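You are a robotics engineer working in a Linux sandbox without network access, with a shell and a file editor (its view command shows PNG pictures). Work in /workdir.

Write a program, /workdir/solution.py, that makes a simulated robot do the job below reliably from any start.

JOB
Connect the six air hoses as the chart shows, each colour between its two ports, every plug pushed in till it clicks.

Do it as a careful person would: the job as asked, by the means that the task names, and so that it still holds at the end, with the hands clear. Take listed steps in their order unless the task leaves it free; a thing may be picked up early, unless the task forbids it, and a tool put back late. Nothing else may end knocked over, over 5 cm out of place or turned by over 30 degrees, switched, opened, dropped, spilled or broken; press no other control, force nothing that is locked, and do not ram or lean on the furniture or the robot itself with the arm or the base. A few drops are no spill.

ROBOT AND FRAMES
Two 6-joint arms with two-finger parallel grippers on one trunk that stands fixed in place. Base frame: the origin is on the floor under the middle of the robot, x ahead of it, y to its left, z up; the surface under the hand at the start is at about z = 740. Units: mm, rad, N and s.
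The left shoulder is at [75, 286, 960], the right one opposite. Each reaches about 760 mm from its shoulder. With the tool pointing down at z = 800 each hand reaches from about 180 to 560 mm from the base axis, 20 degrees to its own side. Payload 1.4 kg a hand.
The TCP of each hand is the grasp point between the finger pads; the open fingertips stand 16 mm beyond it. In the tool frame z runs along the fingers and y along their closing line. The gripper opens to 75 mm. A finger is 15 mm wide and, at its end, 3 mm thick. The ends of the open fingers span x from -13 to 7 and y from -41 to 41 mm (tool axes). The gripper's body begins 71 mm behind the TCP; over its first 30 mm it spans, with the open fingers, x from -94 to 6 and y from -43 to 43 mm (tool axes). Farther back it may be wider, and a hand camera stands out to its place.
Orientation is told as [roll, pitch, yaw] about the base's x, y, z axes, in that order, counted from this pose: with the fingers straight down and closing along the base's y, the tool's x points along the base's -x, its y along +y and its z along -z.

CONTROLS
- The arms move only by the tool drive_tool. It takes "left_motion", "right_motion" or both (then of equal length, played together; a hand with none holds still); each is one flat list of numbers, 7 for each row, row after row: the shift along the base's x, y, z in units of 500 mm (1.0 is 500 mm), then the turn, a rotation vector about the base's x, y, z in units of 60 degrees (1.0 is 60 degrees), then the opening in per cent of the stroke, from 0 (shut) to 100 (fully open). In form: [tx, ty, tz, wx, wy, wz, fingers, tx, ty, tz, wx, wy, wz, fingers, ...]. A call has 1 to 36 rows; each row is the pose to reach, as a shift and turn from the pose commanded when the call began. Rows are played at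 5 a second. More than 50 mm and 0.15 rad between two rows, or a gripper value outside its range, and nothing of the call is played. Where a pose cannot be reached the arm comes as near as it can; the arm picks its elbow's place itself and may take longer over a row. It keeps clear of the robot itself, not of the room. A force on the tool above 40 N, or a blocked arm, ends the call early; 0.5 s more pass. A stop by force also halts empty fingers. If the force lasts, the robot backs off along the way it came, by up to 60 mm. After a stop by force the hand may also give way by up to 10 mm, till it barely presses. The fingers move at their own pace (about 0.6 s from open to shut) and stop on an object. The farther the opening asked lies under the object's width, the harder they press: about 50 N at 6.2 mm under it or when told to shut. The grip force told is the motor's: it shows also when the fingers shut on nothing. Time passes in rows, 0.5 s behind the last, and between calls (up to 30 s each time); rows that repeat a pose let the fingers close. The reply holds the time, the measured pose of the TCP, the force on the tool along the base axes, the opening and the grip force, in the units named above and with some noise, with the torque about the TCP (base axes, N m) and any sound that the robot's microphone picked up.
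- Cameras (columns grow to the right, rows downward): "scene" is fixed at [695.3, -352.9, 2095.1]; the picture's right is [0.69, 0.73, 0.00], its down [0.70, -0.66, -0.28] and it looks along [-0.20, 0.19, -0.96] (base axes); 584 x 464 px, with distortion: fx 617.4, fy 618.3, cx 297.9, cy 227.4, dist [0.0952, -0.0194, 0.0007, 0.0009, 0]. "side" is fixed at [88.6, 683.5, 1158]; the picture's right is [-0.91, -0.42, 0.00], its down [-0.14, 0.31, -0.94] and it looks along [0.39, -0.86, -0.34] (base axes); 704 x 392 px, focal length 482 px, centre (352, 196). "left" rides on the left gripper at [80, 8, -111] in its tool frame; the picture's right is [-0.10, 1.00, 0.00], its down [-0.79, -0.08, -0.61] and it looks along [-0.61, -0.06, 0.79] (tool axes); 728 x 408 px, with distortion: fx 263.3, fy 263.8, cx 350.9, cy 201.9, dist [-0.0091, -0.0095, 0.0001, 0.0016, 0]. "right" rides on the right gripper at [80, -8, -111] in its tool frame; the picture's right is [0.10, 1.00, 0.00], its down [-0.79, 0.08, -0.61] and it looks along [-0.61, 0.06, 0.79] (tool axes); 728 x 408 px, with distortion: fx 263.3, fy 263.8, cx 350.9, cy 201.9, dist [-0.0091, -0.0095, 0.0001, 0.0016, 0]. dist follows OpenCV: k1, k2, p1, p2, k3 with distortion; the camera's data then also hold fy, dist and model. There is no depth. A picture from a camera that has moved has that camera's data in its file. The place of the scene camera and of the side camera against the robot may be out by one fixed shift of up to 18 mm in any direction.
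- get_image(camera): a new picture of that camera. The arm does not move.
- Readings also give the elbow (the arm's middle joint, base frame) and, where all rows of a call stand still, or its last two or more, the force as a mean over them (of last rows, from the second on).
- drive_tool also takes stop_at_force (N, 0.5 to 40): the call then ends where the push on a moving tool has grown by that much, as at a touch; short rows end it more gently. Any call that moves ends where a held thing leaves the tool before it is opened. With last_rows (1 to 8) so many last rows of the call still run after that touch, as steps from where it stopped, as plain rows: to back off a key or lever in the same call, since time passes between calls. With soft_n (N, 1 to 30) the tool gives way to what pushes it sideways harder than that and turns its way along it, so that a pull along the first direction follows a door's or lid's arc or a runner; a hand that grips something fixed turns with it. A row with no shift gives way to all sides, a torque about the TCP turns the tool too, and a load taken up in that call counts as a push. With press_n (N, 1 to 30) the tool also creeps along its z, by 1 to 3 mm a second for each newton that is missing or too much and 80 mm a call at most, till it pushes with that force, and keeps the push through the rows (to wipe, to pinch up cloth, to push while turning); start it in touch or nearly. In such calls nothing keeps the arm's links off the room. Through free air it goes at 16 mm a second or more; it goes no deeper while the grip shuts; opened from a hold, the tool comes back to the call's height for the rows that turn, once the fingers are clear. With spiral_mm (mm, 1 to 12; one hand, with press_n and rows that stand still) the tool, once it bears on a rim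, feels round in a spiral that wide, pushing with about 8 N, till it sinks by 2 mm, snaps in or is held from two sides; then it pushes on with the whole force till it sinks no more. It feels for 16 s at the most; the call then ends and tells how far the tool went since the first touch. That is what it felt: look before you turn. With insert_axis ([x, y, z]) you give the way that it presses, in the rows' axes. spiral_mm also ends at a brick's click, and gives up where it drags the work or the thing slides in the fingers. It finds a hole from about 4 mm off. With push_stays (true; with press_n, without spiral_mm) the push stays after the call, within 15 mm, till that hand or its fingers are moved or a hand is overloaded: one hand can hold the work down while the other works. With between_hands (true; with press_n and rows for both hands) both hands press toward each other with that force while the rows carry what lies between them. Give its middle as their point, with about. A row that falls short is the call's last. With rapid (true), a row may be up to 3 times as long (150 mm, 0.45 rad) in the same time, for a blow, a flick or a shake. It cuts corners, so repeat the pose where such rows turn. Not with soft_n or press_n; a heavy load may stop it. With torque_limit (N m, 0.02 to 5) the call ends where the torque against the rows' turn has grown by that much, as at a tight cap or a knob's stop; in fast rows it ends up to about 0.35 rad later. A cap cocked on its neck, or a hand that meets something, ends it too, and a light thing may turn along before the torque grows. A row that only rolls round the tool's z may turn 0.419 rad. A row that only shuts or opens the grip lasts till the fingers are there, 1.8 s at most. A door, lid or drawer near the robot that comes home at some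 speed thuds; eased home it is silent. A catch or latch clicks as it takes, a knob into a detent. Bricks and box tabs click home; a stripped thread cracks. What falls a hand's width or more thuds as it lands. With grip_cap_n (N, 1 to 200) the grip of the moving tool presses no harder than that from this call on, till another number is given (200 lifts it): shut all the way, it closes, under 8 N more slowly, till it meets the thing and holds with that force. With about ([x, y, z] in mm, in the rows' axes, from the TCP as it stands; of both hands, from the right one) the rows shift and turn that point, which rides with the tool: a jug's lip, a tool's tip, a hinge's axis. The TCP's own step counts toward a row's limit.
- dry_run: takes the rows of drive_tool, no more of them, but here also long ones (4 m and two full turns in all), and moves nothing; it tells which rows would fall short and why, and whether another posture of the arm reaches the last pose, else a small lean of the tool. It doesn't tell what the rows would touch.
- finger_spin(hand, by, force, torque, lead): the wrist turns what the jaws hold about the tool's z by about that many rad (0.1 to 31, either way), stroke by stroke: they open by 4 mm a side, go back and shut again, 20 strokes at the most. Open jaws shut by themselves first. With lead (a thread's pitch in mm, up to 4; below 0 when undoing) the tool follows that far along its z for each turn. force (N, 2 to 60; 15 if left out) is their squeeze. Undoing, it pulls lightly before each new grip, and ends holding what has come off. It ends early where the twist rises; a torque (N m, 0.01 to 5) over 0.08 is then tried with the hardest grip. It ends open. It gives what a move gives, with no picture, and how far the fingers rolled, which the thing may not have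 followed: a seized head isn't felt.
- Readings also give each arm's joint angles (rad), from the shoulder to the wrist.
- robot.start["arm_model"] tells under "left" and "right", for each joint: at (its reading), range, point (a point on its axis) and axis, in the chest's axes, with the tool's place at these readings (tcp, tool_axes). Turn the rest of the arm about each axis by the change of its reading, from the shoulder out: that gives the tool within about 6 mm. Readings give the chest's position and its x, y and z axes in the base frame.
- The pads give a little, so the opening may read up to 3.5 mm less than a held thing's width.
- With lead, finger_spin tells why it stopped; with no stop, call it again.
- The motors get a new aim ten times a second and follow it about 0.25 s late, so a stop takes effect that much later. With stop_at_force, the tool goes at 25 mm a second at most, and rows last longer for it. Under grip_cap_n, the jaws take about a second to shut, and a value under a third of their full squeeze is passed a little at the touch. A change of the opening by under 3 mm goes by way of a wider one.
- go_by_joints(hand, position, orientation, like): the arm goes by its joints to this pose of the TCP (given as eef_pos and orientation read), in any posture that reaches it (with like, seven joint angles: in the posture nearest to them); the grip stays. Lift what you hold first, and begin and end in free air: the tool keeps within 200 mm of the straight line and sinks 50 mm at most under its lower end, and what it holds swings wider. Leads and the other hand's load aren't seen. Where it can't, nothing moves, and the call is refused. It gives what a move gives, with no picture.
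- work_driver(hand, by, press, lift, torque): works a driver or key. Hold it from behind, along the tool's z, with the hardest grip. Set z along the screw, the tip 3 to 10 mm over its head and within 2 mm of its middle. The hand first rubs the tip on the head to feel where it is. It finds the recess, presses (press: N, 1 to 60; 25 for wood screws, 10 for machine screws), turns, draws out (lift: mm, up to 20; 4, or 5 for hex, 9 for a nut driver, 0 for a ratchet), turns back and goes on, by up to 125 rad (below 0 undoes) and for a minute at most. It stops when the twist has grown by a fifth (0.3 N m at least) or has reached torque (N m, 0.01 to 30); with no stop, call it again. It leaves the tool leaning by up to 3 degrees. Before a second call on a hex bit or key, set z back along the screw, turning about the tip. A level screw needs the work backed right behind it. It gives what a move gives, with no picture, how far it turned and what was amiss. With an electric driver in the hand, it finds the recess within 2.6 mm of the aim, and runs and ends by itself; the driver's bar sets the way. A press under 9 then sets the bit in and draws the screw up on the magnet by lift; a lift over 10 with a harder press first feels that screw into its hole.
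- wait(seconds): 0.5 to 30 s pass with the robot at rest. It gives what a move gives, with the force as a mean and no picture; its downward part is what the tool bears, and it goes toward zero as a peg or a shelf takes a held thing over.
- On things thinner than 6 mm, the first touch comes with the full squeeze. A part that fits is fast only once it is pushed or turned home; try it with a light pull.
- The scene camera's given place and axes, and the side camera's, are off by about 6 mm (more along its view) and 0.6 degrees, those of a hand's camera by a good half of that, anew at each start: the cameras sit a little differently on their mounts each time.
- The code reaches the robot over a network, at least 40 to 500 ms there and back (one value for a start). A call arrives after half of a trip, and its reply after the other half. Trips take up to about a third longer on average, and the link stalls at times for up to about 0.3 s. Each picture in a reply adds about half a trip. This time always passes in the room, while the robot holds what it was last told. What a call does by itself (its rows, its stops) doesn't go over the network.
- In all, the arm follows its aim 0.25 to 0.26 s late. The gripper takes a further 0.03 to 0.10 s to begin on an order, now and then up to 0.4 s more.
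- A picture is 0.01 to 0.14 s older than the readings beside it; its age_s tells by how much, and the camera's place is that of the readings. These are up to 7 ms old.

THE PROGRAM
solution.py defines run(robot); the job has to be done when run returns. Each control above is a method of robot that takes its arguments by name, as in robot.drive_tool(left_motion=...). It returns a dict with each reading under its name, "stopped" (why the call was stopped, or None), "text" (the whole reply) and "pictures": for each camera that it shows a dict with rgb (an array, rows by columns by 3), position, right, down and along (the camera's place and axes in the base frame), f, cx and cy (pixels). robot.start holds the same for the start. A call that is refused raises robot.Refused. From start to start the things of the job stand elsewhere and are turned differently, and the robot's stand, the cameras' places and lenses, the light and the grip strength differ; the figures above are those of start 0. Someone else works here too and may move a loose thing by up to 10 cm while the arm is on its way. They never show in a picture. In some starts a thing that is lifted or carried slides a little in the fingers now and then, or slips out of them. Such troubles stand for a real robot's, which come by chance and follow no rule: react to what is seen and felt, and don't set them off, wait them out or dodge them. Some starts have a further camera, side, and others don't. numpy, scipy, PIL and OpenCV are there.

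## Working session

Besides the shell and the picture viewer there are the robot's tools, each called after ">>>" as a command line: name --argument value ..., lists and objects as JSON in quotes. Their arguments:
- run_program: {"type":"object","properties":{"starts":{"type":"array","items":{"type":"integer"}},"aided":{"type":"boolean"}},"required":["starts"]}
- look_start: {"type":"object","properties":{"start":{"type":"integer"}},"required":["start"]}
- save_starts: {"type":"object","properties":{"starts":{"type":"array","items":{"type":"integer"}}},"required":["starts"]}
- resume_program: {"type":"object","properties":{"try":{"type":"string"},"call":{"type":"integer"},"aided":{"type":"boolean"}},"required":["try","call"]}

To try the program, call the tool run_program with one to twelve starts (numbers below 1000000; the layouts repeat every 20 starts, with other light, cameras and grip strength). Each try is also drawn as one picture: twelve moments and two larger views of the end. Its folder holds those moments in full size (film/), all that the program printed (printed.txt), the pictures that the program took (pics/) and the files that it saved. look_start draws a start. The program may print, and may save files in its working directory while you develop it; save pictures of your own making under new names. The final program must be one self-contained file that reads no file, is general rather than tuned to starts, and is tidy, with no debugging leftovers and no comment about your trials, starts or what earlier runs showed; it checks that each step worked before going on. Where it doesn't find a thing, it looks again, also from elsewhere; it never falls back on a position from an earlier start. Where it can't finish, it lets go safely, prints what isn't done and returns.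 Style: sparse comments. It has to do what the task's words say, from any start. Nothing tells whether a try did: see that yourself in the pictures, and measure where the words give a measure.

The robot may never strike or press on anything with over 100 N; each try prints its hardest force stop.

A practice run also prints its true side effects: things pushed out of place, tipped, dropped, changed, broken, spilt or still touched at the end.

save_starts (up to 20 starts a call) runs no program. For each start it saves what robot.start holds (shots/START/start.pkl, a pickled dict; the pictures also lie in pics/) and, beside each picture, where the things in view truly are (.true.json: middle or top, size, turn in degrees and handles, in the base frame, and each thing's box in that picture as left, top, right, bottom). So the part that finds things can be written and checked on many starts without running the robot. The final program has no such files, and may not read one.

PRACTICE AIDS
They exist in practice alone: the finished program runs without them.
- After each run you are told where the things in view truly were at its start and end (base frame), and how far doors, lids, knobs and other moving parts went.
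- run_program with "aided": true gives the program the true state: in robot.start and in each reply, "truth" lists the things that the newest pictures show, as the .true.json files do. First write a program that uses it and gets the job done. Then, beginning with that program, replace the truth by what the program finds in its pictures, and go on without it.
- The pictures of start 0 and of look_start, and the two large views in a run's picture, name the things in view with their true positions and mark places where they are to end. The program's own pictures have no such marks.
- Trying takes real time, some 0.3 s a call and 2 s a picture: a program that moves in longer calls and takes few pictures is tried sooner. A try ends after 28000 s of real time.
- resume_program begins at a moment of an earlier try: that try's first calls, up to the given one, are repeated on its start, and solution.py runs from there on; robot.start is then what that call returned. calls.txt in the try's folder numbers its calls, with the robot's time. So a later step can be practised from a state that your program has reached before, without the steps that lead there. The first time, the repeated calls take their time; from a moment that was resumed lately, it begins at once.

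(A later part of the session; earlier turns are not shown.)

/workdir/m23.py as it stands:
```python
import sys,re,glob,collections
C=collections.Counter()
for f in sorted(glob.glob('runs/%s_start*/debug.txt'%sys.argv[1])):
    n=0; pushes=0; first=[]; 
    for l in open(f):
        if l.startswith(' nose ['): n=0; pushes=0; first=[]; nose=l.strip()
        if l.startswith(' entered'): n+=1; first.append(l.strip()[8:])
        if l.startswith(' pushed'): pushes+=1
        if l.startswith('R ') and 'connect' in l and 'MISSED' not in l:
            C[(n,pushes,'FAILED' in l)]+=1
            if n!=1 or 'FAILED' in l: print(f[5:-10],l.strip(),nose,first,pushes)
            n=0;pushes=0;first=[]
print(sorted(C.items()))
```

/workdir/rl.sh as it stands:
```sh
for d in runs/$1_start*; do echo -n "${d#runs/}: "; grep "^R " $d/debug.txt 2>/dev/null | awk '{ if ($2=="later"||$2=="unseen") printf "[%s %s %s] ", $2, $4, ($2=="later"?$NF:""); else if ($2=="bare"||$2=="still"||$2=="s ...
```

View /workdir/v/a.png

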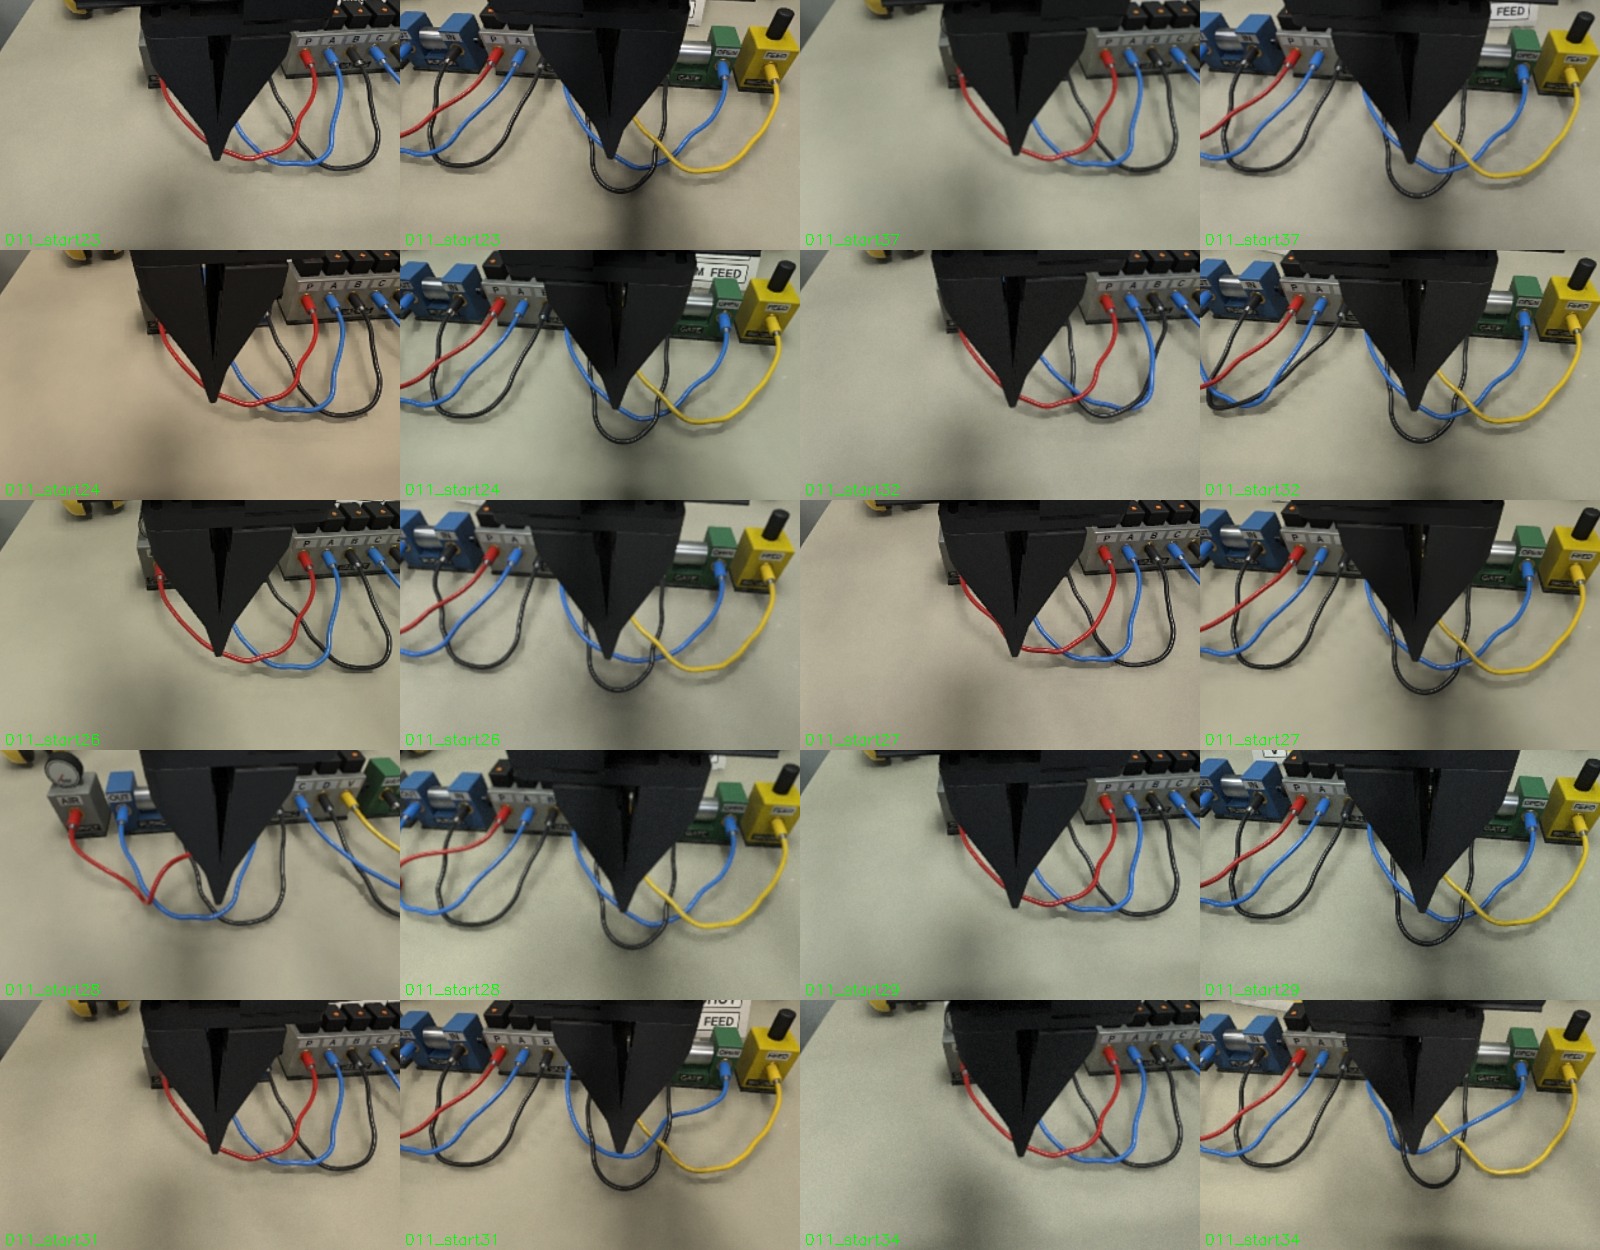

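>>> run_program --starts '[40,41,42,45,50,53,55,56,58,59]' --aided true

```text
start 40: the program ran to its end; ended at 1187 s after 896 calls; force stops 0; side effects: none; picture: runs/012_start40/film.png
truly, at the start (base frame, mm): red air hose middle [322.0, 211.0, 744.0]; red hose plug middle [418.0, 152.0, 747.0], turned -104.0 degrees; red hose plug middle [434.0, 220.0, 747.0], turned -104.0 degrees; blue air hose middle [301.0, 8.0, 745.0]; blue hose plug middle [398.0, -40.0, 759.0], turned -95.0 degrees; blue hose plug middle [415.0, 42.0, 747.0], turned -89.0 degrees; black air hose middle [391.0, -68.0, 749.0]; black hose plug middle [484.0, -34.0, 749.0], turned 96.0 degrees; black hose plug middle [471.0, -1.0, 747.0], turned 141.0 degrees; blue air hose middle [359.0, -74.0, 747.0]; blue hose plug middle [463.0, -109.0, 747.0], turned -127.0 degrees; blue hose plug middle [432.0, -156.0, 747.0], turned -120.0 degrees; black air hose middle [293.0, -281.0, 744.0]; black hose plug middle [393.0, -232.0, 747.0], turned -80.0 degrees; black hose plug middle [402.0, -285.0, 747.0], turned -75.0 degrees; yellow air hose middle [282.0, -355.0, 745.0]
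truly, at the end (base frame, mm): red air hose middle [450.0, 70.0, 770.0]; red hose plug middle [531.0, -11.0, 784.0], turned -87.0 degrees; red hose plug middle [533.0, 199.0, 785.0], turned -86.0 degrees; blue air hose middle [440.0, 49.0, 782.0]; blue hose plug middle [534.0, 135.0, 785.0], turned -89.0 degrees; blue hose plug middle [534.0, -45.0, 785.0], turned -93.0 degrees; black air hose middle [439.0, 12.0, 767.0]; black hose plug middle [533.0, 56.0, 784.0], turned 87.0 degrees; black hose plug middle [534.0, -81.0, 785.0], turned 86.0 degrees; blue air hose middle [453.0, -213.0, 773.0]; blue hose plug middle [532.0, -118.0, 784.0], turned -90.0 degrees; blue hose plug middle [533.0, -333.0, 785.0], turned -95.0 degrees; black air hose middle [431.0, -193.0, 773.0]; black hose plug middle [534.0, -154.0, 785.0], turned -90.0 degrees; black hose plug middle [534.0, -255.0, 784.0], turned -90.0 degrees; yellow air hose middle [444.0, -297.0, 769.0]

start 41: the program ran to its end; ended at 669 s after 494 calls; force stops 0; side effects: none; picture: runs/012_start41/film.png
truly, at the start (base frame, mm): red air hose middle [393.0, 273.0, 744.0]; red hose plug middle [497.0, 231.0, 747.0], turned -94.0 degrees; red hose plug middle [502.0, 301.0, 747.0], turned -94.0 degrees; blue air hose middle [304.0, 109.0, 744.0]; blue hose plug middle [415.0, 89.0, 747.0], turned -82.0 degrees; blue hose plug middle [405.0, 159.0, 747.0], turned -82.0 degrees; black air hose middle [348.0, -68.0, 744.0]; black hose plug middle [455.0, -82.0, 747.0], turned -80.0 degrees; black hose plug middle [453.0, -38.0, 747.0], turned -91.0 degrees; blue air hose middle [400.0, -24.0, 749.0]; blue hose plug middle [488.0, -72.0, 747.0], turned 74.0 degrees; blue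 hose plug middle [461.0, -106.0, 759.0], turned 26.0 degrees; black air hose middle [344.0, -232.0, 746.0]; black hose plug middle [439.0, -174.0, 747.0], turned -76.0 degrees; black hose plug middle [454.0, -228.0, 748.0], turned -71.0 degrees; yellow air hose middle [409.0, -284.0, 750.0]
truly, at the end (base frame, mm): red air hose middle [439.0, 145.0, 775.0]; red hose plug middle [534.0, 40.0, 785.0], turned -91.0 degrees; red hose plug middle [534.0, 250.0, 785.0], turned -89.0 degrees; blue air hose middle [435.0, 94.0, 768.0]; blue hose plug middle [534.0, 4.0, 785.0], turned -91.0 degrees; blue hose plug middle [534.0, 184.0, 784.0], turned -88.0 degrees; black air hose middle [431.0, 37.0, 769.0]; black hose plug middle [534.0, -32.0, 785.0], turned -90.0 degrees; black hose plug middle [534.0, 105.0, 785.0], turned -90.0 degrees; blue air hose middle [441.0, -175.0, 773.0]; blue hose plug middle [534.0, -284.0, 785.0], turned 87.0 degrees; blue hose plug middle [534.0, -69.0, 785.0], turned 93.0 degrees; black air hose middle [430.0, -157.0, 768.0]; black hose plug middle [534.0, -104.0, 785.0], turned -90.0 degrees; black hose plug middle [534.0, -205.0, 785.0], turned -91.0 degrees; yellow air hose middle [439.0, -245.0, 779.0]

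start 42: the program ran to its end; ended at 528 s after 426 calls; force stops 0; side effects: none; picture: runs/012_start42/film.png
truly, at the start (base frame, mm): red air hose middle [302.0, 236.0, 747.0]; red hose plug middle [389.0, 166.0, 753.0], turned -112.0 degrees; red hose plug middle [409.0, 219.0, 748.0], turned -117.0 degrees; blue air hose middle [391.0, 239.0, 744.0]; blue hose plug middle [500.0, 209.0, 747.0], turned -87.0 degrees; blue hose plug middle [495.0, 280.0, 747.0], turned -89.0 degrees; black air hose middle [378.0, 127.0, 744.0]; black hose plug middle [468.0, 61.0, 747.0], turned -108.0 degrees; black hose plug middle [490.0, 127.0, 747.0], turned -108.0 degrees; blue air hose middle [347.0, -27.0, 744.0]; blue hose plug middle [457.0, -6.0, 747.0], turned -98.0 degrees; blue hose plug middle [448.0, -76.0, 747.0], turned -98.0 degrees; black air hose middle [390.0, -148.0, 744.0]; black hose plug middle [498.0, -120.0, 747.0], turned -94.0 degrees; black hose plug middle [494.0, -189.0, 747.0], turned -94.0 degrees; yellow air hose middle [298.0, -273.0, 744.0]
truly, at the end (base frame, mm): red air hose middle [440.0, 184.0, 776.0]; red hose plug middle [534.0, 90.0, 785.0], turned -90.0 degrees; red hose plug middle [533.0, 299.0, 785.0], turned -86.0 degrees; blue air hose middle [439.0, 156.0, 770.0]; blue hose plug middle [534.0, 55.0, 785.0], turned -93.0 degrees; blue hose plug middle [534.0, 235.0, 785.0], turned -89.0 degrees; black air hose middle [432.0, 88.0, 765.0]; black hose plug middle [534.0, 18.0, 785.0], turned -91.0 degrees; black hose plug middle [534.0, 155.0, 785.0], turned -90.0 degrees; blue air hose middle [441.0, -125.0, 771.0]; blue hose plug middle [534.0, -18.0, 785.0], turned -89.0 degrees; blue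 hose plug middle [534.0, -235.0, 785.0], turned -91.0 degrees; black air hose middle [430.0, -107.0, 767.0]; black hose plug middle [534.0, -54.0, 785.0], turned -89.0 degrees; black hose plug middle [534.0, -155.0, 785.0], turned -90.0 degrees; yellow air hose middle [439.0, -195.0, 774.0]

start 45: the program ran to its end; ended at 504 s after 427 calls; force stops 2, the hardest at 40 N; side effects: none; picture: runs/012_start45/film.png
truly, at the start (base frame, mm): red air hose middle [362.0, 365.0, 744.0]; red hose plug middle [464.0, 319.0, 747.0], turned -96.0 degrees; red hose plug middle [471.0, 389.0, 747.0], turned -96.0 degrees; blue air hose middle [309.0, 222.0, 744.0]; blue hose plug middle [421.0, 213.0, 747.0], turned -76.0 degrees; blue hose plug middle [404.0, 281.0, 747.0], turned -76.0 degrees; black air hose middle [324.0, 101.0, 744.0]; black hose plug middle [431.0, 69.0, 747.0], turned -89.0 degrees; black hose plug middle [429.0, 139.0, 747.0], turned -89.0 degrees; blue air hose middle [335.0, -37.0, 744.0]; blue hose plug middle [431.0, 17.0, 747.0], turned -76.0 degrees; blue hose plug middle [448.0, -51.0, 747.0], turned -76.0 degrees; black air hose middle [283.0, -160.0, 744.0]; black hose plug middle [363.0, -80.0, 747.0], turned -63.0 degrees; black hose plug middle [394.0, -142.0, 747.0], turned -63.0 degrees; yellow air hose middle [359.0, -275.0, 744.0]
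truly, at the end (base frame, mm): red air hose middle [439.0, 245.0, 775.0]; red hose plug middle [534.0, 140.0, 785.0], turned -91.0 degrees; red hose plug middle [534.0, 350.0, 785.0], turned -89.0 degrees; blue air hose middle [435.0, 195.0, 771.0]; blue hose plug middle [534.0, 104.0, 785.0], turned -91.0 degrees; blue hose plug middle [534.0, 284.0, 785.0], turned -88.0 degrees; black air hose middle [432.0, 136.0, 768.0]; black hose plug middle [534.0, 68.0, 785.0], turned -90.0 degrees; black hose plug middle [534.0, 205.0, 785.0], turned -90.0 degrees; blue air hose middle [441.0, -73.0, 770.0]; blue hose plug middle [534.0, 32.0, 785.0], turned -89.0 degrees; blue hose plug middle [534.0, -184.0, 785.0], turned -92.0 degrees; black air hose middle [429.0, -54.0, 770.0]; black hose plug middle [534.0, -4.0, 785.0], turned -90.0 degrees; black hose plug middle [534.0, -105.0, 785.0], turned -90.0 degrees; yellow air hose middle [439.0, -145.0, 774.0]

start 50: the program ran to its end; ended at 726 s after 564 calls; force stops 0; side effects: none; picture: runs/012_start50/film.png
truly, at the start (base frame, mm): red air hose middle [329.0, 425.0, 744.0]; red hose plug middle [411.0, 350.0, 747.0], turned -114.0 degrees; red hose plug middle [440.0, 414.0, 747.0], turned -114.0 degrees; blue air hose middle [390.0, 264.0, 744.0]; blue hose plug middle [499.0, 237.0, 747.0], turned -86.0 degrees; blue hose plug middle [494.0, 306.0, 747.0], turned -86.0 degrees; black air hose middle [375.0, 148.0, 744.0]; black hose plug middle [484.0, 122.0, 747.0], turned -85.0 degrees; black hose plug middle [478.0, 192.0, 747.0], turned -85.0 degrees; blue air hose middle [333.0, 18.0, 744.0]; blue hose plug middle [428.0, 84.0, 747.0], turned -72.0 degrees; blue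 hose plug middle [442.0, 12.0, 747.0], turned -73.0 degrees; black air hose middle [243.0, 6.0, 744.0]; black hose plug middle [355.0, 2.0, 748.0], turned -108.0 degrees; black hose plug middle [334.0, -60.0, 747.0], turned -109.0 degrees; yellow air hose middle [352.0, -265.0, 744.0]
truly, at the end (base frame, mm): red air hose middle [441.0, 284.0, 776.0]; red hose plug middle [534.0, 190.0, 785.0], turned -90.0 degrees; red hose plug middle [534.0, 399.0, 785.0], turned -88.0 degrees; blue air hose middle [438.0, 258.0, 770.0]; blue hose plug middle [534.0, 155.0, 785.0], turned -93.0 degrees; blue hose plug middle [534.0, 335.0, 785.0], turned -90.0 degrees; black air hose middle [431.0, 187.0, 770.0]; black hose plug middle [534.0, 118.0, 785.0], turned -91.0 degrees; black hose plug middle [533.0, 255.0, 785.0], turned -89.0 degrees; blue air hose middle [441.0, -25.0, 769.0]; blue hose plug middle [534.0, 82.0, 785.0], turned -89.0 degrees; blue hose plug middle [534.0, -134.0, 785.0], turned -92.0 degrees; black air hose middle [429.0, -5.0, 773.0]; black hose plug middle [534.0, 46.0, 785.0], turned -90.0 degrees; black hose plug middle [534.0, -55.0, 785.0], turned -90.0 degrees; yellow air hose middle [440.0, -95.0, 771.0]

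start 53: the program ran to its end; ended at 741 s after 468 calls; force stops 0; side effects: none; picture: runs/012_start53/film.png
truly, at the start (base frame, mm): red air hose middle [360.0, 396.0, 744.0]; red hose plug middle [454.0, 336.0, 747.0], turned -104.0 degrees; red hose plug middle [471.0, 404.0, 747.0], turned -104.0 degrees; blue air hose middle [358.0, 305.0, 744.0]; blue hose plug middle [431.0, 220.0, 747.0], turned -121.0 degrees; blue hose plug middle [467.0, 280.0, 747.0], turned -121.0 degrees; black air hose middle [345.0, 90.0, 744.0]; black hose plug middle [457.0, 92.0, 747.0], turned -71.0 degrees; black hose plug middle [435.0, 158.0, 747.0], turned -71.0 degrees; blue air hose middle [366.0, -13.0, 746.0]; blue hose plug middle [468.0, 27.0, 747.0], turned -85.0 degrees; blue hose plug middle [474.0, -26.0, 747.0], turned -80.0 degrees; black air hose middle [316.0, -72.0, 746.0]; black hose plug middle [419.0, -111.0, 747.0], turned -127.0 degrees; black hose plug middle [394.0, -146.0, 747.0], turned -116.0 degrees; yellow air hose middle [389.0, -283.0, 744.0]
truly, at the end (base frame, mm): red air hose middle [439.0, 246.0, 774.0]; red hose plug middle [534.0, 140.0, 785.0], turned -91.0 degrees; red hose plug middle [534.0, 350.0, 785.0], turned -90.0 degrees; blue air hose middle [435.0, 194.0, 771.0]; blue hose plug middle [534.0, 104.0, 785.0], turned -91.0 degrees; blue hose plug middle [534.0, 285.0, 785.0], turned -89.0 degrees; black air hose middle [432.0, 137.0, 767.0]; black hose plug middle [534.0, 68.0, 785.0], turned -90.0 degrees; black hose plug middle [534.0, 205.0, 785.0], turned -90.0 degrees; blue air hose middle [441.0, -76.0, 766.0]; blue hose plug middle [534.0, 31.0, 784.0], turned -87.0 degrees;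 blue hose plug middle [534.0, -184.0, 784.0], turned -91.0 degrees; black air hose middle [429.0, -57.0, 769.0]; black hose plug middle [534.0, -5.0, 785.0], turned -88.0 degrees; black hose plug middle [534.0, -105.0, 785.0], turned -90.0 degrees; yellow air hose middle [439.0, -145.0, 775.0]

start 55: the program ran to its end; ended at 594 s after 426 calls; force stops 0; side effects: none; picture: runs/012_start55/film.png
truly, at the start (base frame, mm): red air hose middle [261.0, 312.0, 744.0]; red hose plug middle [363.0, 267.0, 747.0], turned -96.0 degrees; red hose plug middle [370.0, 336.0, 747.0], turned -96.0 degrees; blue air hose middle [305.0, 200.0, 744.0]; blue hose plug middle [401.0, 144.0, 747.0], turned -102.0 degrees; blue hose plug middle [416.0, 212.0, 747.0], turned -102.0 degrees; black air hose middle [341.0, 43.0, 746.0]; black hose plug middle [449.0, 19.0, 747.0], turned -85.0 degrees; black hose plug middle [446.0, 77.0, 747.0], turned -90.0 degrees; blue air hose middle [315.0, 12.0, 744.0]; blue hose plug middle [419.0, 54.0, 747.0], turned -86.0 degrees; blue hose plug middle [424.0, -16.0, 747.0], turned -86.0 degrees; black air hose middle [328.0, -223.0, 746.0]; black hose plug middle [426.0, -168.0, 747.0], turned -78.0 degrees; black hose plug middle [436.0, -225.0, 748.0], turned -72.0 degrees; yellow air hose middle [327.0, -281.0, 746.0]
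truly, at the end (base frame, mm): red air hose middle [389.0, 195.0, 775.0]; red hose plug middle [484.0, 90.0, 785.0], turned -91.0 degrees; red hose plug middle [484.0, 300.0, 785.0], turned -90.0 degrees; blue air hose middle [385.0, 146.0, 770.0]; blue hose plug middle [484.0, 54.0, 785.0], turned -91.0 degrees; blue hose plug middle [484.0, 235.0, 785.0], turned -90.0 degrees; black air hose middle [381.0, 87.0, 771.0]; black hose plug middle [484.0, 18.0, 785.0], turned -91.0 degrees; black hose plug middle [484.0, 155.0, 785.0], turned -89.0 degrees; blue air hose middle [392.0, -129.0, 768.0]; blue hose plug middle [484.0, -19.0, 784.0], turned -87.0 degrees; blue hose plug middle [484.0, -234.0, 785.0], turned -92.0 degrees; black air hose middle [390.0, -101.0, 772.0]; black hose plug middle [483.0, -54.0, 785.0], turned -91.0 degrees; black hose plug middle [484.0, -154.0, 784.0], turned -94.0 degrees; yellow air hose middle [391.0, -192.0, 769.0]

start 56: the program ran to its end; ended at 661 s after 455 calls; force stops 0; side effects: none; picture: runs/012_start56/film.png
truly, at the start (base frame, mm): red air hose middle [266.0, 159.0, 743.0]; red hose plug middle [376.0, 141.0, 747.0], turned -81.0 degrees; red hose plug middle [365.0, 210.0, 747.0], turned -81.0 degrees; blue air hose middle [346.0, 116.0, 745.0]; blue hose plug middle [459.0, 110.0, 747.0], turned -75.0 degrees; blue hose plug middle [439.0, 177.0, 747.0], turned -75.0 degrees; black air hose middle [377.0, 10.0, 744.0]; black hose plug middle [488.0, -2.0, 747.0], turned -78.0 degrees; black hose plug middle [474.0, 67.0, 747.0], turned -78.0 degrees; blue air hose middle [336.0, -154.0, 744.0]; blue hose plug middle [433.0, -96.0, 747.0], turned -77.0 degrees; blue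 hose plug middle [448.0, -164.0, 747.0], turned -77.0 degrees; black air hose middle [360.0, -241.0, 744.0]; black hose plug middle [470.0, -217.0, 747.0], turned -96.0 degrees; black hose plug middle [463.0, -286.0, 747.0], turned -96.0 degrees; yellow air hose middle [360.0, -360.0, 744.0]
truly, at the end (base frame, mm): red air hose middle [439.0, 145.0, 775.0]; red hose plug middle [534.0, 40.0, 785.0], turned -91.0 degrees; red hose plug middle [534.0, 250.0, 785.0], turned -90.0 degrees; blue air hose middle [435.0, 96.0, 769.0]; blue hose plug middle [534.0, 5.0, 785.0], turned -92.0 degrees; blue hose plug middle [534.0, 185.0, 785.0], turned -89.0 degrees; black air hose middle [431.0, 37.0, 769.0]; black hose plug middle [534.0, -32.0, 785.0], turned -90.0 degrees; black hose plug middle [534.0, 105.0, 785.0], turned -89.0 degrees; blue air hose middle [440.0, -177.0, 772.0]; blue hose plug middle [533.0, -69.0, 784.0], turned -88.0 degrees; blue hose plug middle [534.0, -285.0, 785.0], turned -91.0 degrees; black air hose middle [430.0, -162.0, 765.0]; black hose plug middle [533.0, -105.0, 785.0], turned -88.0 degrees; black hose plug middle [534.0, -205.0, 785.0], turned -89.0 degrees; yellow air hose middle [439.0, -244.0, 774.0]

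start 58: the program ran to its end; ended at 679 s after 437 calls; force stops 0; side effects: none; picture: runs/012_start58/film.png
truly, at the start (base frame, mm): red air hose middle [347.0, 375.0, 744.0]; red hose plug middle [450.0, 332.0, 747.0], turned -94.0 degrees; red hose plug middle [455.0, 402.0, 747.0], turned -94.0 degrees; blue air hose middle [334.0, 182.0, 745.0]; blue hose plug middle [446.0, 188.0, 748.0], turned -69.0 degrees; blue hose plug middle [415.0, 266.0, 747.0], turned -61.0 degrees; black air hose middle [369.0, 120.0, 746.0]; black hose plug middle [470.0, 71.0, 747.0], turned -98.0 degrees; black hose plug middle [479.0, 145.0, 747.0], turned -96.0 degrees; blue air hose middle [373.0, -4.0, 744.0]; blue hose plug middle [484.0, 11.0, 747.0], turned -101.0 degrees; blue hose plug middle [472.0, -58.0, 747.0], turned -101.0 degrees; black air hose middle [311.0, -159.0, 744.0]; black hose plug middle [391.0, -80.0, 747.0], turned -64.0 degrees; black hose plug middle [422.0, -143.0, 747.0], turned -64.0 degrees; yellow air hose middle [283.0, -274.0, 744.0]
truly, at the end (base frame, mm): red air hose middle [440.0, 245.0, 773.0]; red hose plug middle [534.0, 140.0, 785.0], turned -91.0 degrees; red hose plug middle [534.0, 350.0, 785.0], turned -90.0 degrees; blue air hose middle [435.0, 196.0, 768.0]; blue hose plug middle [534.0, 105.0, 785.0], turned -92.0 degrees; blue hose plug middle [534.0, 285.0, 785.0], turned -89.0 degrees; black air hose middle [431.0, 137.0, 768.0]; black hose plug middle [534.0, 68.0, 785.0], turned -90.0 degrees; black hose plug middle [534.0, 205.0, 785.0], turned -90.0 degrees; blue air hose middle [441.0, -76.0, 769.0]; blue hose plug middle [534.0, 31.0, 785.0], turned -87.0 degrees; blue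 hose plug middle [534.0, -185.0, 785.0], turned -91.0 degrees; black air hose middle [429.0, -57.0, 771.0]; black hose plug middle [534.0, -4.0, 785.0], turned -89.0 degrees; black hose plug middle [534.0, -105.0, 785.0], turned -90.0 degrees; yellow air hose middle [439.0, -145.0, 775.0]

start 59: the program ran to its end; ended at 461 s after 395 calls; force stops 0; side effects: none; picture: runs/012_start59/film.png
truly, at the start (base frame, mm): red air hose middle [300.0, 368.0, 744.0]; red hose plug middle [360.0, 274.0, 747.0], turned -130.0 degrees; red hose plug middle [405.0, 328.0, 747.0], turned -130.0 degrees; blue air hose middle [270.0, 188.0, 744.0]; blue hose plug middle [359.0, 120.0, 747.0], turned -109.0 degrees; blue hose plug middle [382.0, 186.0, 747.0], turned -110.0 degrees; black air hose middle [346.0, 158.0, 747.0]; black hose plug middle [444.0, 102.0, 747.0], turned -95.0 degrees; black hose plug middle [450.0, 172.0, 747.0], turned -95.0 degrees; blue air hose middle [314.0, -16.0, 744.0]; blue hose plug middle [424.0, -38.0, 747.0], turned -120.0 degrees; blue hose plug middle [390.0, -99.0, 747.0], turned -119.0 degrees; black air hose middle [256.0, -199.0, 744.0]; black hose plug middle [355.0, -146.0, 747.0], turned -80.0 degrees; black hose plug middle [367.0, -215.0, 747.0], turned -80.0 degrees; yellow air hose middle [329.0, -362.0, 744.0]
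truly, at the end (base frame, mm): red air hose middle [389.0, 196.0, 775.0]; red hose plug middle [484.0, 90.0, 785.0], turned -91.0 degrees; red hose plug middle [484.0, 300.0, 785.0], turned -90.0 degrees; blue air hose middle [385.0, 145.0, 769.0]; blue hose plug middle [484.0, 54.0, 785.0], turned -91.0 degrees; blue hose plug middle [484.0, 235.0, 785.0], turned -89.0 degrees; black air hose middle [384.0, 97.0, 771.0]; black hose plug middle [484.0, 18.0, 785.0], turned -91.0 degrees; black hose plug middle [484.0, 155.0, 785.0], turned -89.0 degrees; blue air hose middle [391.0, -125.0, 770.0]; blue hose plug middle [484.0, -18.0, 785.0], turned -89.0 degrees; blue hose plug middle [484.0, -234.0, 785.0], turned -92.0 degrees; black air hose middle [380.0, -106.0, 767.0]; black hose plug middle [484.0, -54.0, 785.0], turned -90.0 degrees; black hose plug middle [484.0, -155.0, 785.0], turned -90.0 degrees; yellow air hose middle [389.0, -194.0, 774.0]
```

```bash
cd /workdir; bash rl.sh 012; python m23.py 012 | cut -c1-250
```

```text
012_start40: SHUT:0.0 D:0.0 OPEN:1.1 C:1.6 [later 'B', 7.5] [later 'A', 6.2] AIR:0.0 P:0.3 V:0.0 FEED:0.4 IN:7.2 [bare P] mv-B:61.1?@458 P:0.5POP [bare P] mv-B:55.0?@584 P:0.3POP [bare P] P:0.5!POP@733 P:4.2 B:7.3!@838 B:0.3!@876 B:2.0 mv-OUT:6.0@966 OUT:0.9 mv-A:12.3@1046 mv-A:17.0@1091 A:4.7?@1118 A:19.6 
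012_start41: OPEN:4.2 C:0.4 OUT:0.0 A:0.0 IN:0.0 B:0.2 P:0.0 AIR:6.6 D:0.4 mv-SHUT:11.7@469 SHUT:3.3?@494 SHUT:6.5?@518 SHUT:9.6 V:-0.0 FEED:0.0 
012_start42: SHUT:0.0 D:0.0 C:0.0 OPEN:0.2 IN:0.0 B:0.0 P:0.5 AIR:0.1 V:0.0 FEED:0.9 A:0.1 mv-OUT:9.4@448 mv-OUT:11.2@478 OUT:7.7 
012_start45: OUT:0.0 A:0.0 B:0.0 IN:0.0 C:0.0 OPEN:0.0 P:0.3 AIR:0.9 D:0.0 mv-SHUT:14.7?@367 SHUT:3.0 V:0.0 FEED:4.0 
012_start50: OUT:0.0!@71 IN:0.0 B:0.0 C:0.0 OPEN:0.0 AIR:0.0 P:2.6 [later 'D', 12.7] V:0.6 FEED:2.5 OUT:1.7 A:7.8 [still 4.7] [still 4.7] [still 4.3] mv-D:10.4@624 SHUT:4.0 D:0.7 
012_start53: SHUT:0.3 D:0.0 [later 'C', 9.0] IN:0.0 B:5.1 A:0.1 OUT:0.0 P:0.0 AIR:1.2 FEED:0.0 V:4.7 mv-OPEN:12.1@585 C:1.0 OPEN:6.3 
012_start55: SHUT:0.0 D:0.0 FEED:0.0 V:4.7 OPEN:1.8 C:6.6 IN:0.0 B:11.8?@347 mv-B:11.5@388 B:0.0 OUT:0.0 A:1.6 P:0.5 AIR:0.0 
012_start56: IN:0.0 B:0.3 SHUT:-0.0 mv-D:8.9@245 D:0.2 OPEN:0.1 C:0.9 OUT:0.0 A:7.8!@437 A:2.5 P:-0.0 AIR:0.2 V:0.1 FEED:1.7 
012_start58: OUT:0.1 A:0.0 B:0.0 IN:0.0 C:0.0 OPEN:0.0 P:0.1 AIR:0.3 SHUT:0.9 D:4.2?@476 mv-D:12.0@520 D:1.2 V:0.9 FEED:0.8 
012_start59: C:0.3 OPEN:0.2 SHUT:0.0 D:1.5 IN:0.0 B:0.0 V:0.0 FEED:5.3 OUT:0.8 A:0.0 P:0.0 AIR:2.1 
012_start40 R OPEN r cost 1.1 connect  in t=161 nose [-26.09   0.    26.34] ['[ 2.4   2.44 -2.31]', '[ 7.86 -0.03  1.92]'] 1
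012_start40 R IN r cost 7.2 connect  in t=421 nose [-28.47   0.    30.54] ['[ 5.74 -4.17  0.08]', '[ 5.37 -3.99  1.75]', '[11.13 -3.9  -1.24]'] 1
012_start40 R P r cost 0.5 connect  in t=538 POP nose [-34.12   0.    29.9 ] ['[ 5.04 -3.11 -0.67]', '[ 5.43 -4.08  2.75]', '[ 5.02 -2.4  -1.88]', '[ 5.07 -0.23 -0.36]', '[ 4.86 -3.91  1.04]', '[ 9.67 -2.01  5.57]'] 2
012_start40 R P r cost 0.3 connect  in t=630 POP nose [-32.95   0.    27.83] ['[ 5.52 -2.37  0.09]', '[10.13 -2.98  4.33]'] 2
012_start40 R P r cost 0.5 connect  FAILED t=733 POP nose [-32.27   0.    28.4 ] ['[ 5.61 -2.63  0.37]', '[ 5.58 -2.08  2.62]', '[ 5.55 -2.71 -1.37]', '[ 5.58 -0.33  0.52]', '[ 5.69 -3.65  0.08]', '[ 6.3  -2.94  6.15]'] 0
012_start40 R B r cost 7.3 connect  FAILED t=838 nose [-26.32   0.    34.5 ] [] 0
012_start40 R B r cost 0.3 connect  FAILED t=876 nose [-29.13   0.    25.99] [] 0
012_start40 R B r cost 2.0 connect  in t=922 nose [-26.84   0.    24.47] ['[ 2.72 -2.15 -0.3 ]', '[ 8.31 -1.53  3.53]'] 1
012_start40 R A l cost 19.6 connect  in t=1170 nose [-30.49   0.    31.71] ['[ 5.63  2.02 -0.19]', '[10.68  2.43  3.91]'] 1
012_start41 R C r cost 0.4 connect  in t=166 nose [-29.19   0.    25.4 ] ['[ 4.29 -2.52  0.08]', '[ 4.48 -2.01  2.68]', '[ 4.45 -2.67 -1.91]', '[ 3.98  0.39 -0.14]', '[ 4.12 -4.49 -0.11]', '[ 9.04 -1.71  8.14]'] 3
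012_start41 R V r cost -0.0 connect  in t=614 nose [-28.4    0.    25.69] ['[ 6.09 -2.11 -0.14]', '[ 3.25 -2.28  2.46]', '[ 9.78 -1.86 -0.87]'] 1
012_start45 R FEED r cost 4.0 connect  in t=486 nose [-27.49   0.    26.6 ] ['[ 6.54 -0.47  0.07]', '[ 6.2  -0.91  0.6 ]', '[ 7.42 -2.49 -0.26]'] 1
012_start50 R OUT l cost 0.0 connect  FAILED t=71 nose [-28.84   0.    25.8 ] [] 0
012_start50 R B l cost 0.0 connect  in t=193 nose [-26.14   0.    26.74] ['[5.84 1.96 0.6 ]', '[5.42 1.44 1.42]', '[ 6.05  1.39 -0.38]', '[5.95 1.92 0.73]', '[ 0.39  0.46 -1.48]', '[-0.49  2.22 -3.63]', '[6.   2.01 0.11]'] 1
012_start50 R A l cost 7.8 connect  in t=547 nose [-25.62   0.    27.96] ['[ 1.75  1.29 -0.93]', '[7.17 2.48 1.7 ]'] 1
012_start53 R D r cost 0.0 connect  in t=172 nose [-28.12   0.    27.  ] ['[ 5.38 -2.08  0.52]', '[ 5.55 -1.71  1.32]', '[-0.7  -2.52 -4.97]', '[ 5.15 -2.15  1.14]'] 1
012_start53 R OPEN r cost 6.3 connect  in t=717 nose [-28.14   0.    28.35] ['[ 5.59 -1.06  0.02]', '[ 4.96 -1.16  0.89]', '[ 6.24 -2.15 -0.57]', '[-0.36  1.37 -2.09]', '[ 5.25 -1.1  -1.54]'] 1
012_start56 R SHUT r cost -0.0 connect  in t=207 nose [-27.4    0.    25.12] ['[ 6.37 -1.27  0.76]', '[ 6.12 -1.47  0.88]', '[ 6.45 -2.42 -0.16]', '[ 0.49  0.28 -1.37]', '[ 6.67 -1.83 -1.06]'] 1
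012_start56 R A l cost 7.8 connect  FAILED t=437 nose [-26.32   0.    29.49] [] 0
012_start59 R FEED r cost 5.3 connect  in t=316 nose [-24.58   0.    29.24] ['[ 5.98  0.39 -0.11]', '[6.63 0.99 0.19]'] 1
[((0, 0, True), 4), ((1, 1, False), 107), ((1, 2, False), 1), ((2, 1, False), 5), ((2, 2, False), 1), ((3, 1, False), 3), ((4, 1, False), 1), ((5, 1, False), 2), ((6, 0, True), 1), ((6, 2, False), 1), ((6, 3, False), 1), ((7, 1, False), 1)]
```

```bash
cd /workdir && ls && ls src && wc -l src/*.py dbg.py && diff -r src src_v4 && echo same
```

```text
cam.py
cv_.py
dbg.py
dev.py
ends.py
exp1.py
exp2.py
exp3.py
fl.py
lib0.py
m1.py
m10.py
m11.py
m12.py
m13.py
m14.py
m15.py
m16.py
m17.py
m18.py
m19.py
m2.pkl
m2.py
m20.py
m21.py
m22.py
m23.py
m24.py
m25.py
m26.py
m27.py
m28.py
m29.py
m3.pkl
m3.py
m4.py
m5.py
m6.py
m7.py
m8.py
m9.py
pics
rl.sh
runs
shots
sol_007.py
solution.py
src
src_v1
src_v2
src_v3
src_v4
start0
sv.py
v
a_geom.py
b_rack.py
c_sight.py
c_trace.py
d_hand.py
e_plan.py
f_job.py
   98 src/a_geom.py
  166 src/b_rack.py
  178 src/c_sight.py
   58 src/c_trace.py
  221 src/d_hand.py
  275 src/e_plan.py
  377 src/f_job.py
   46 dbg.py
 1419 total
same
```

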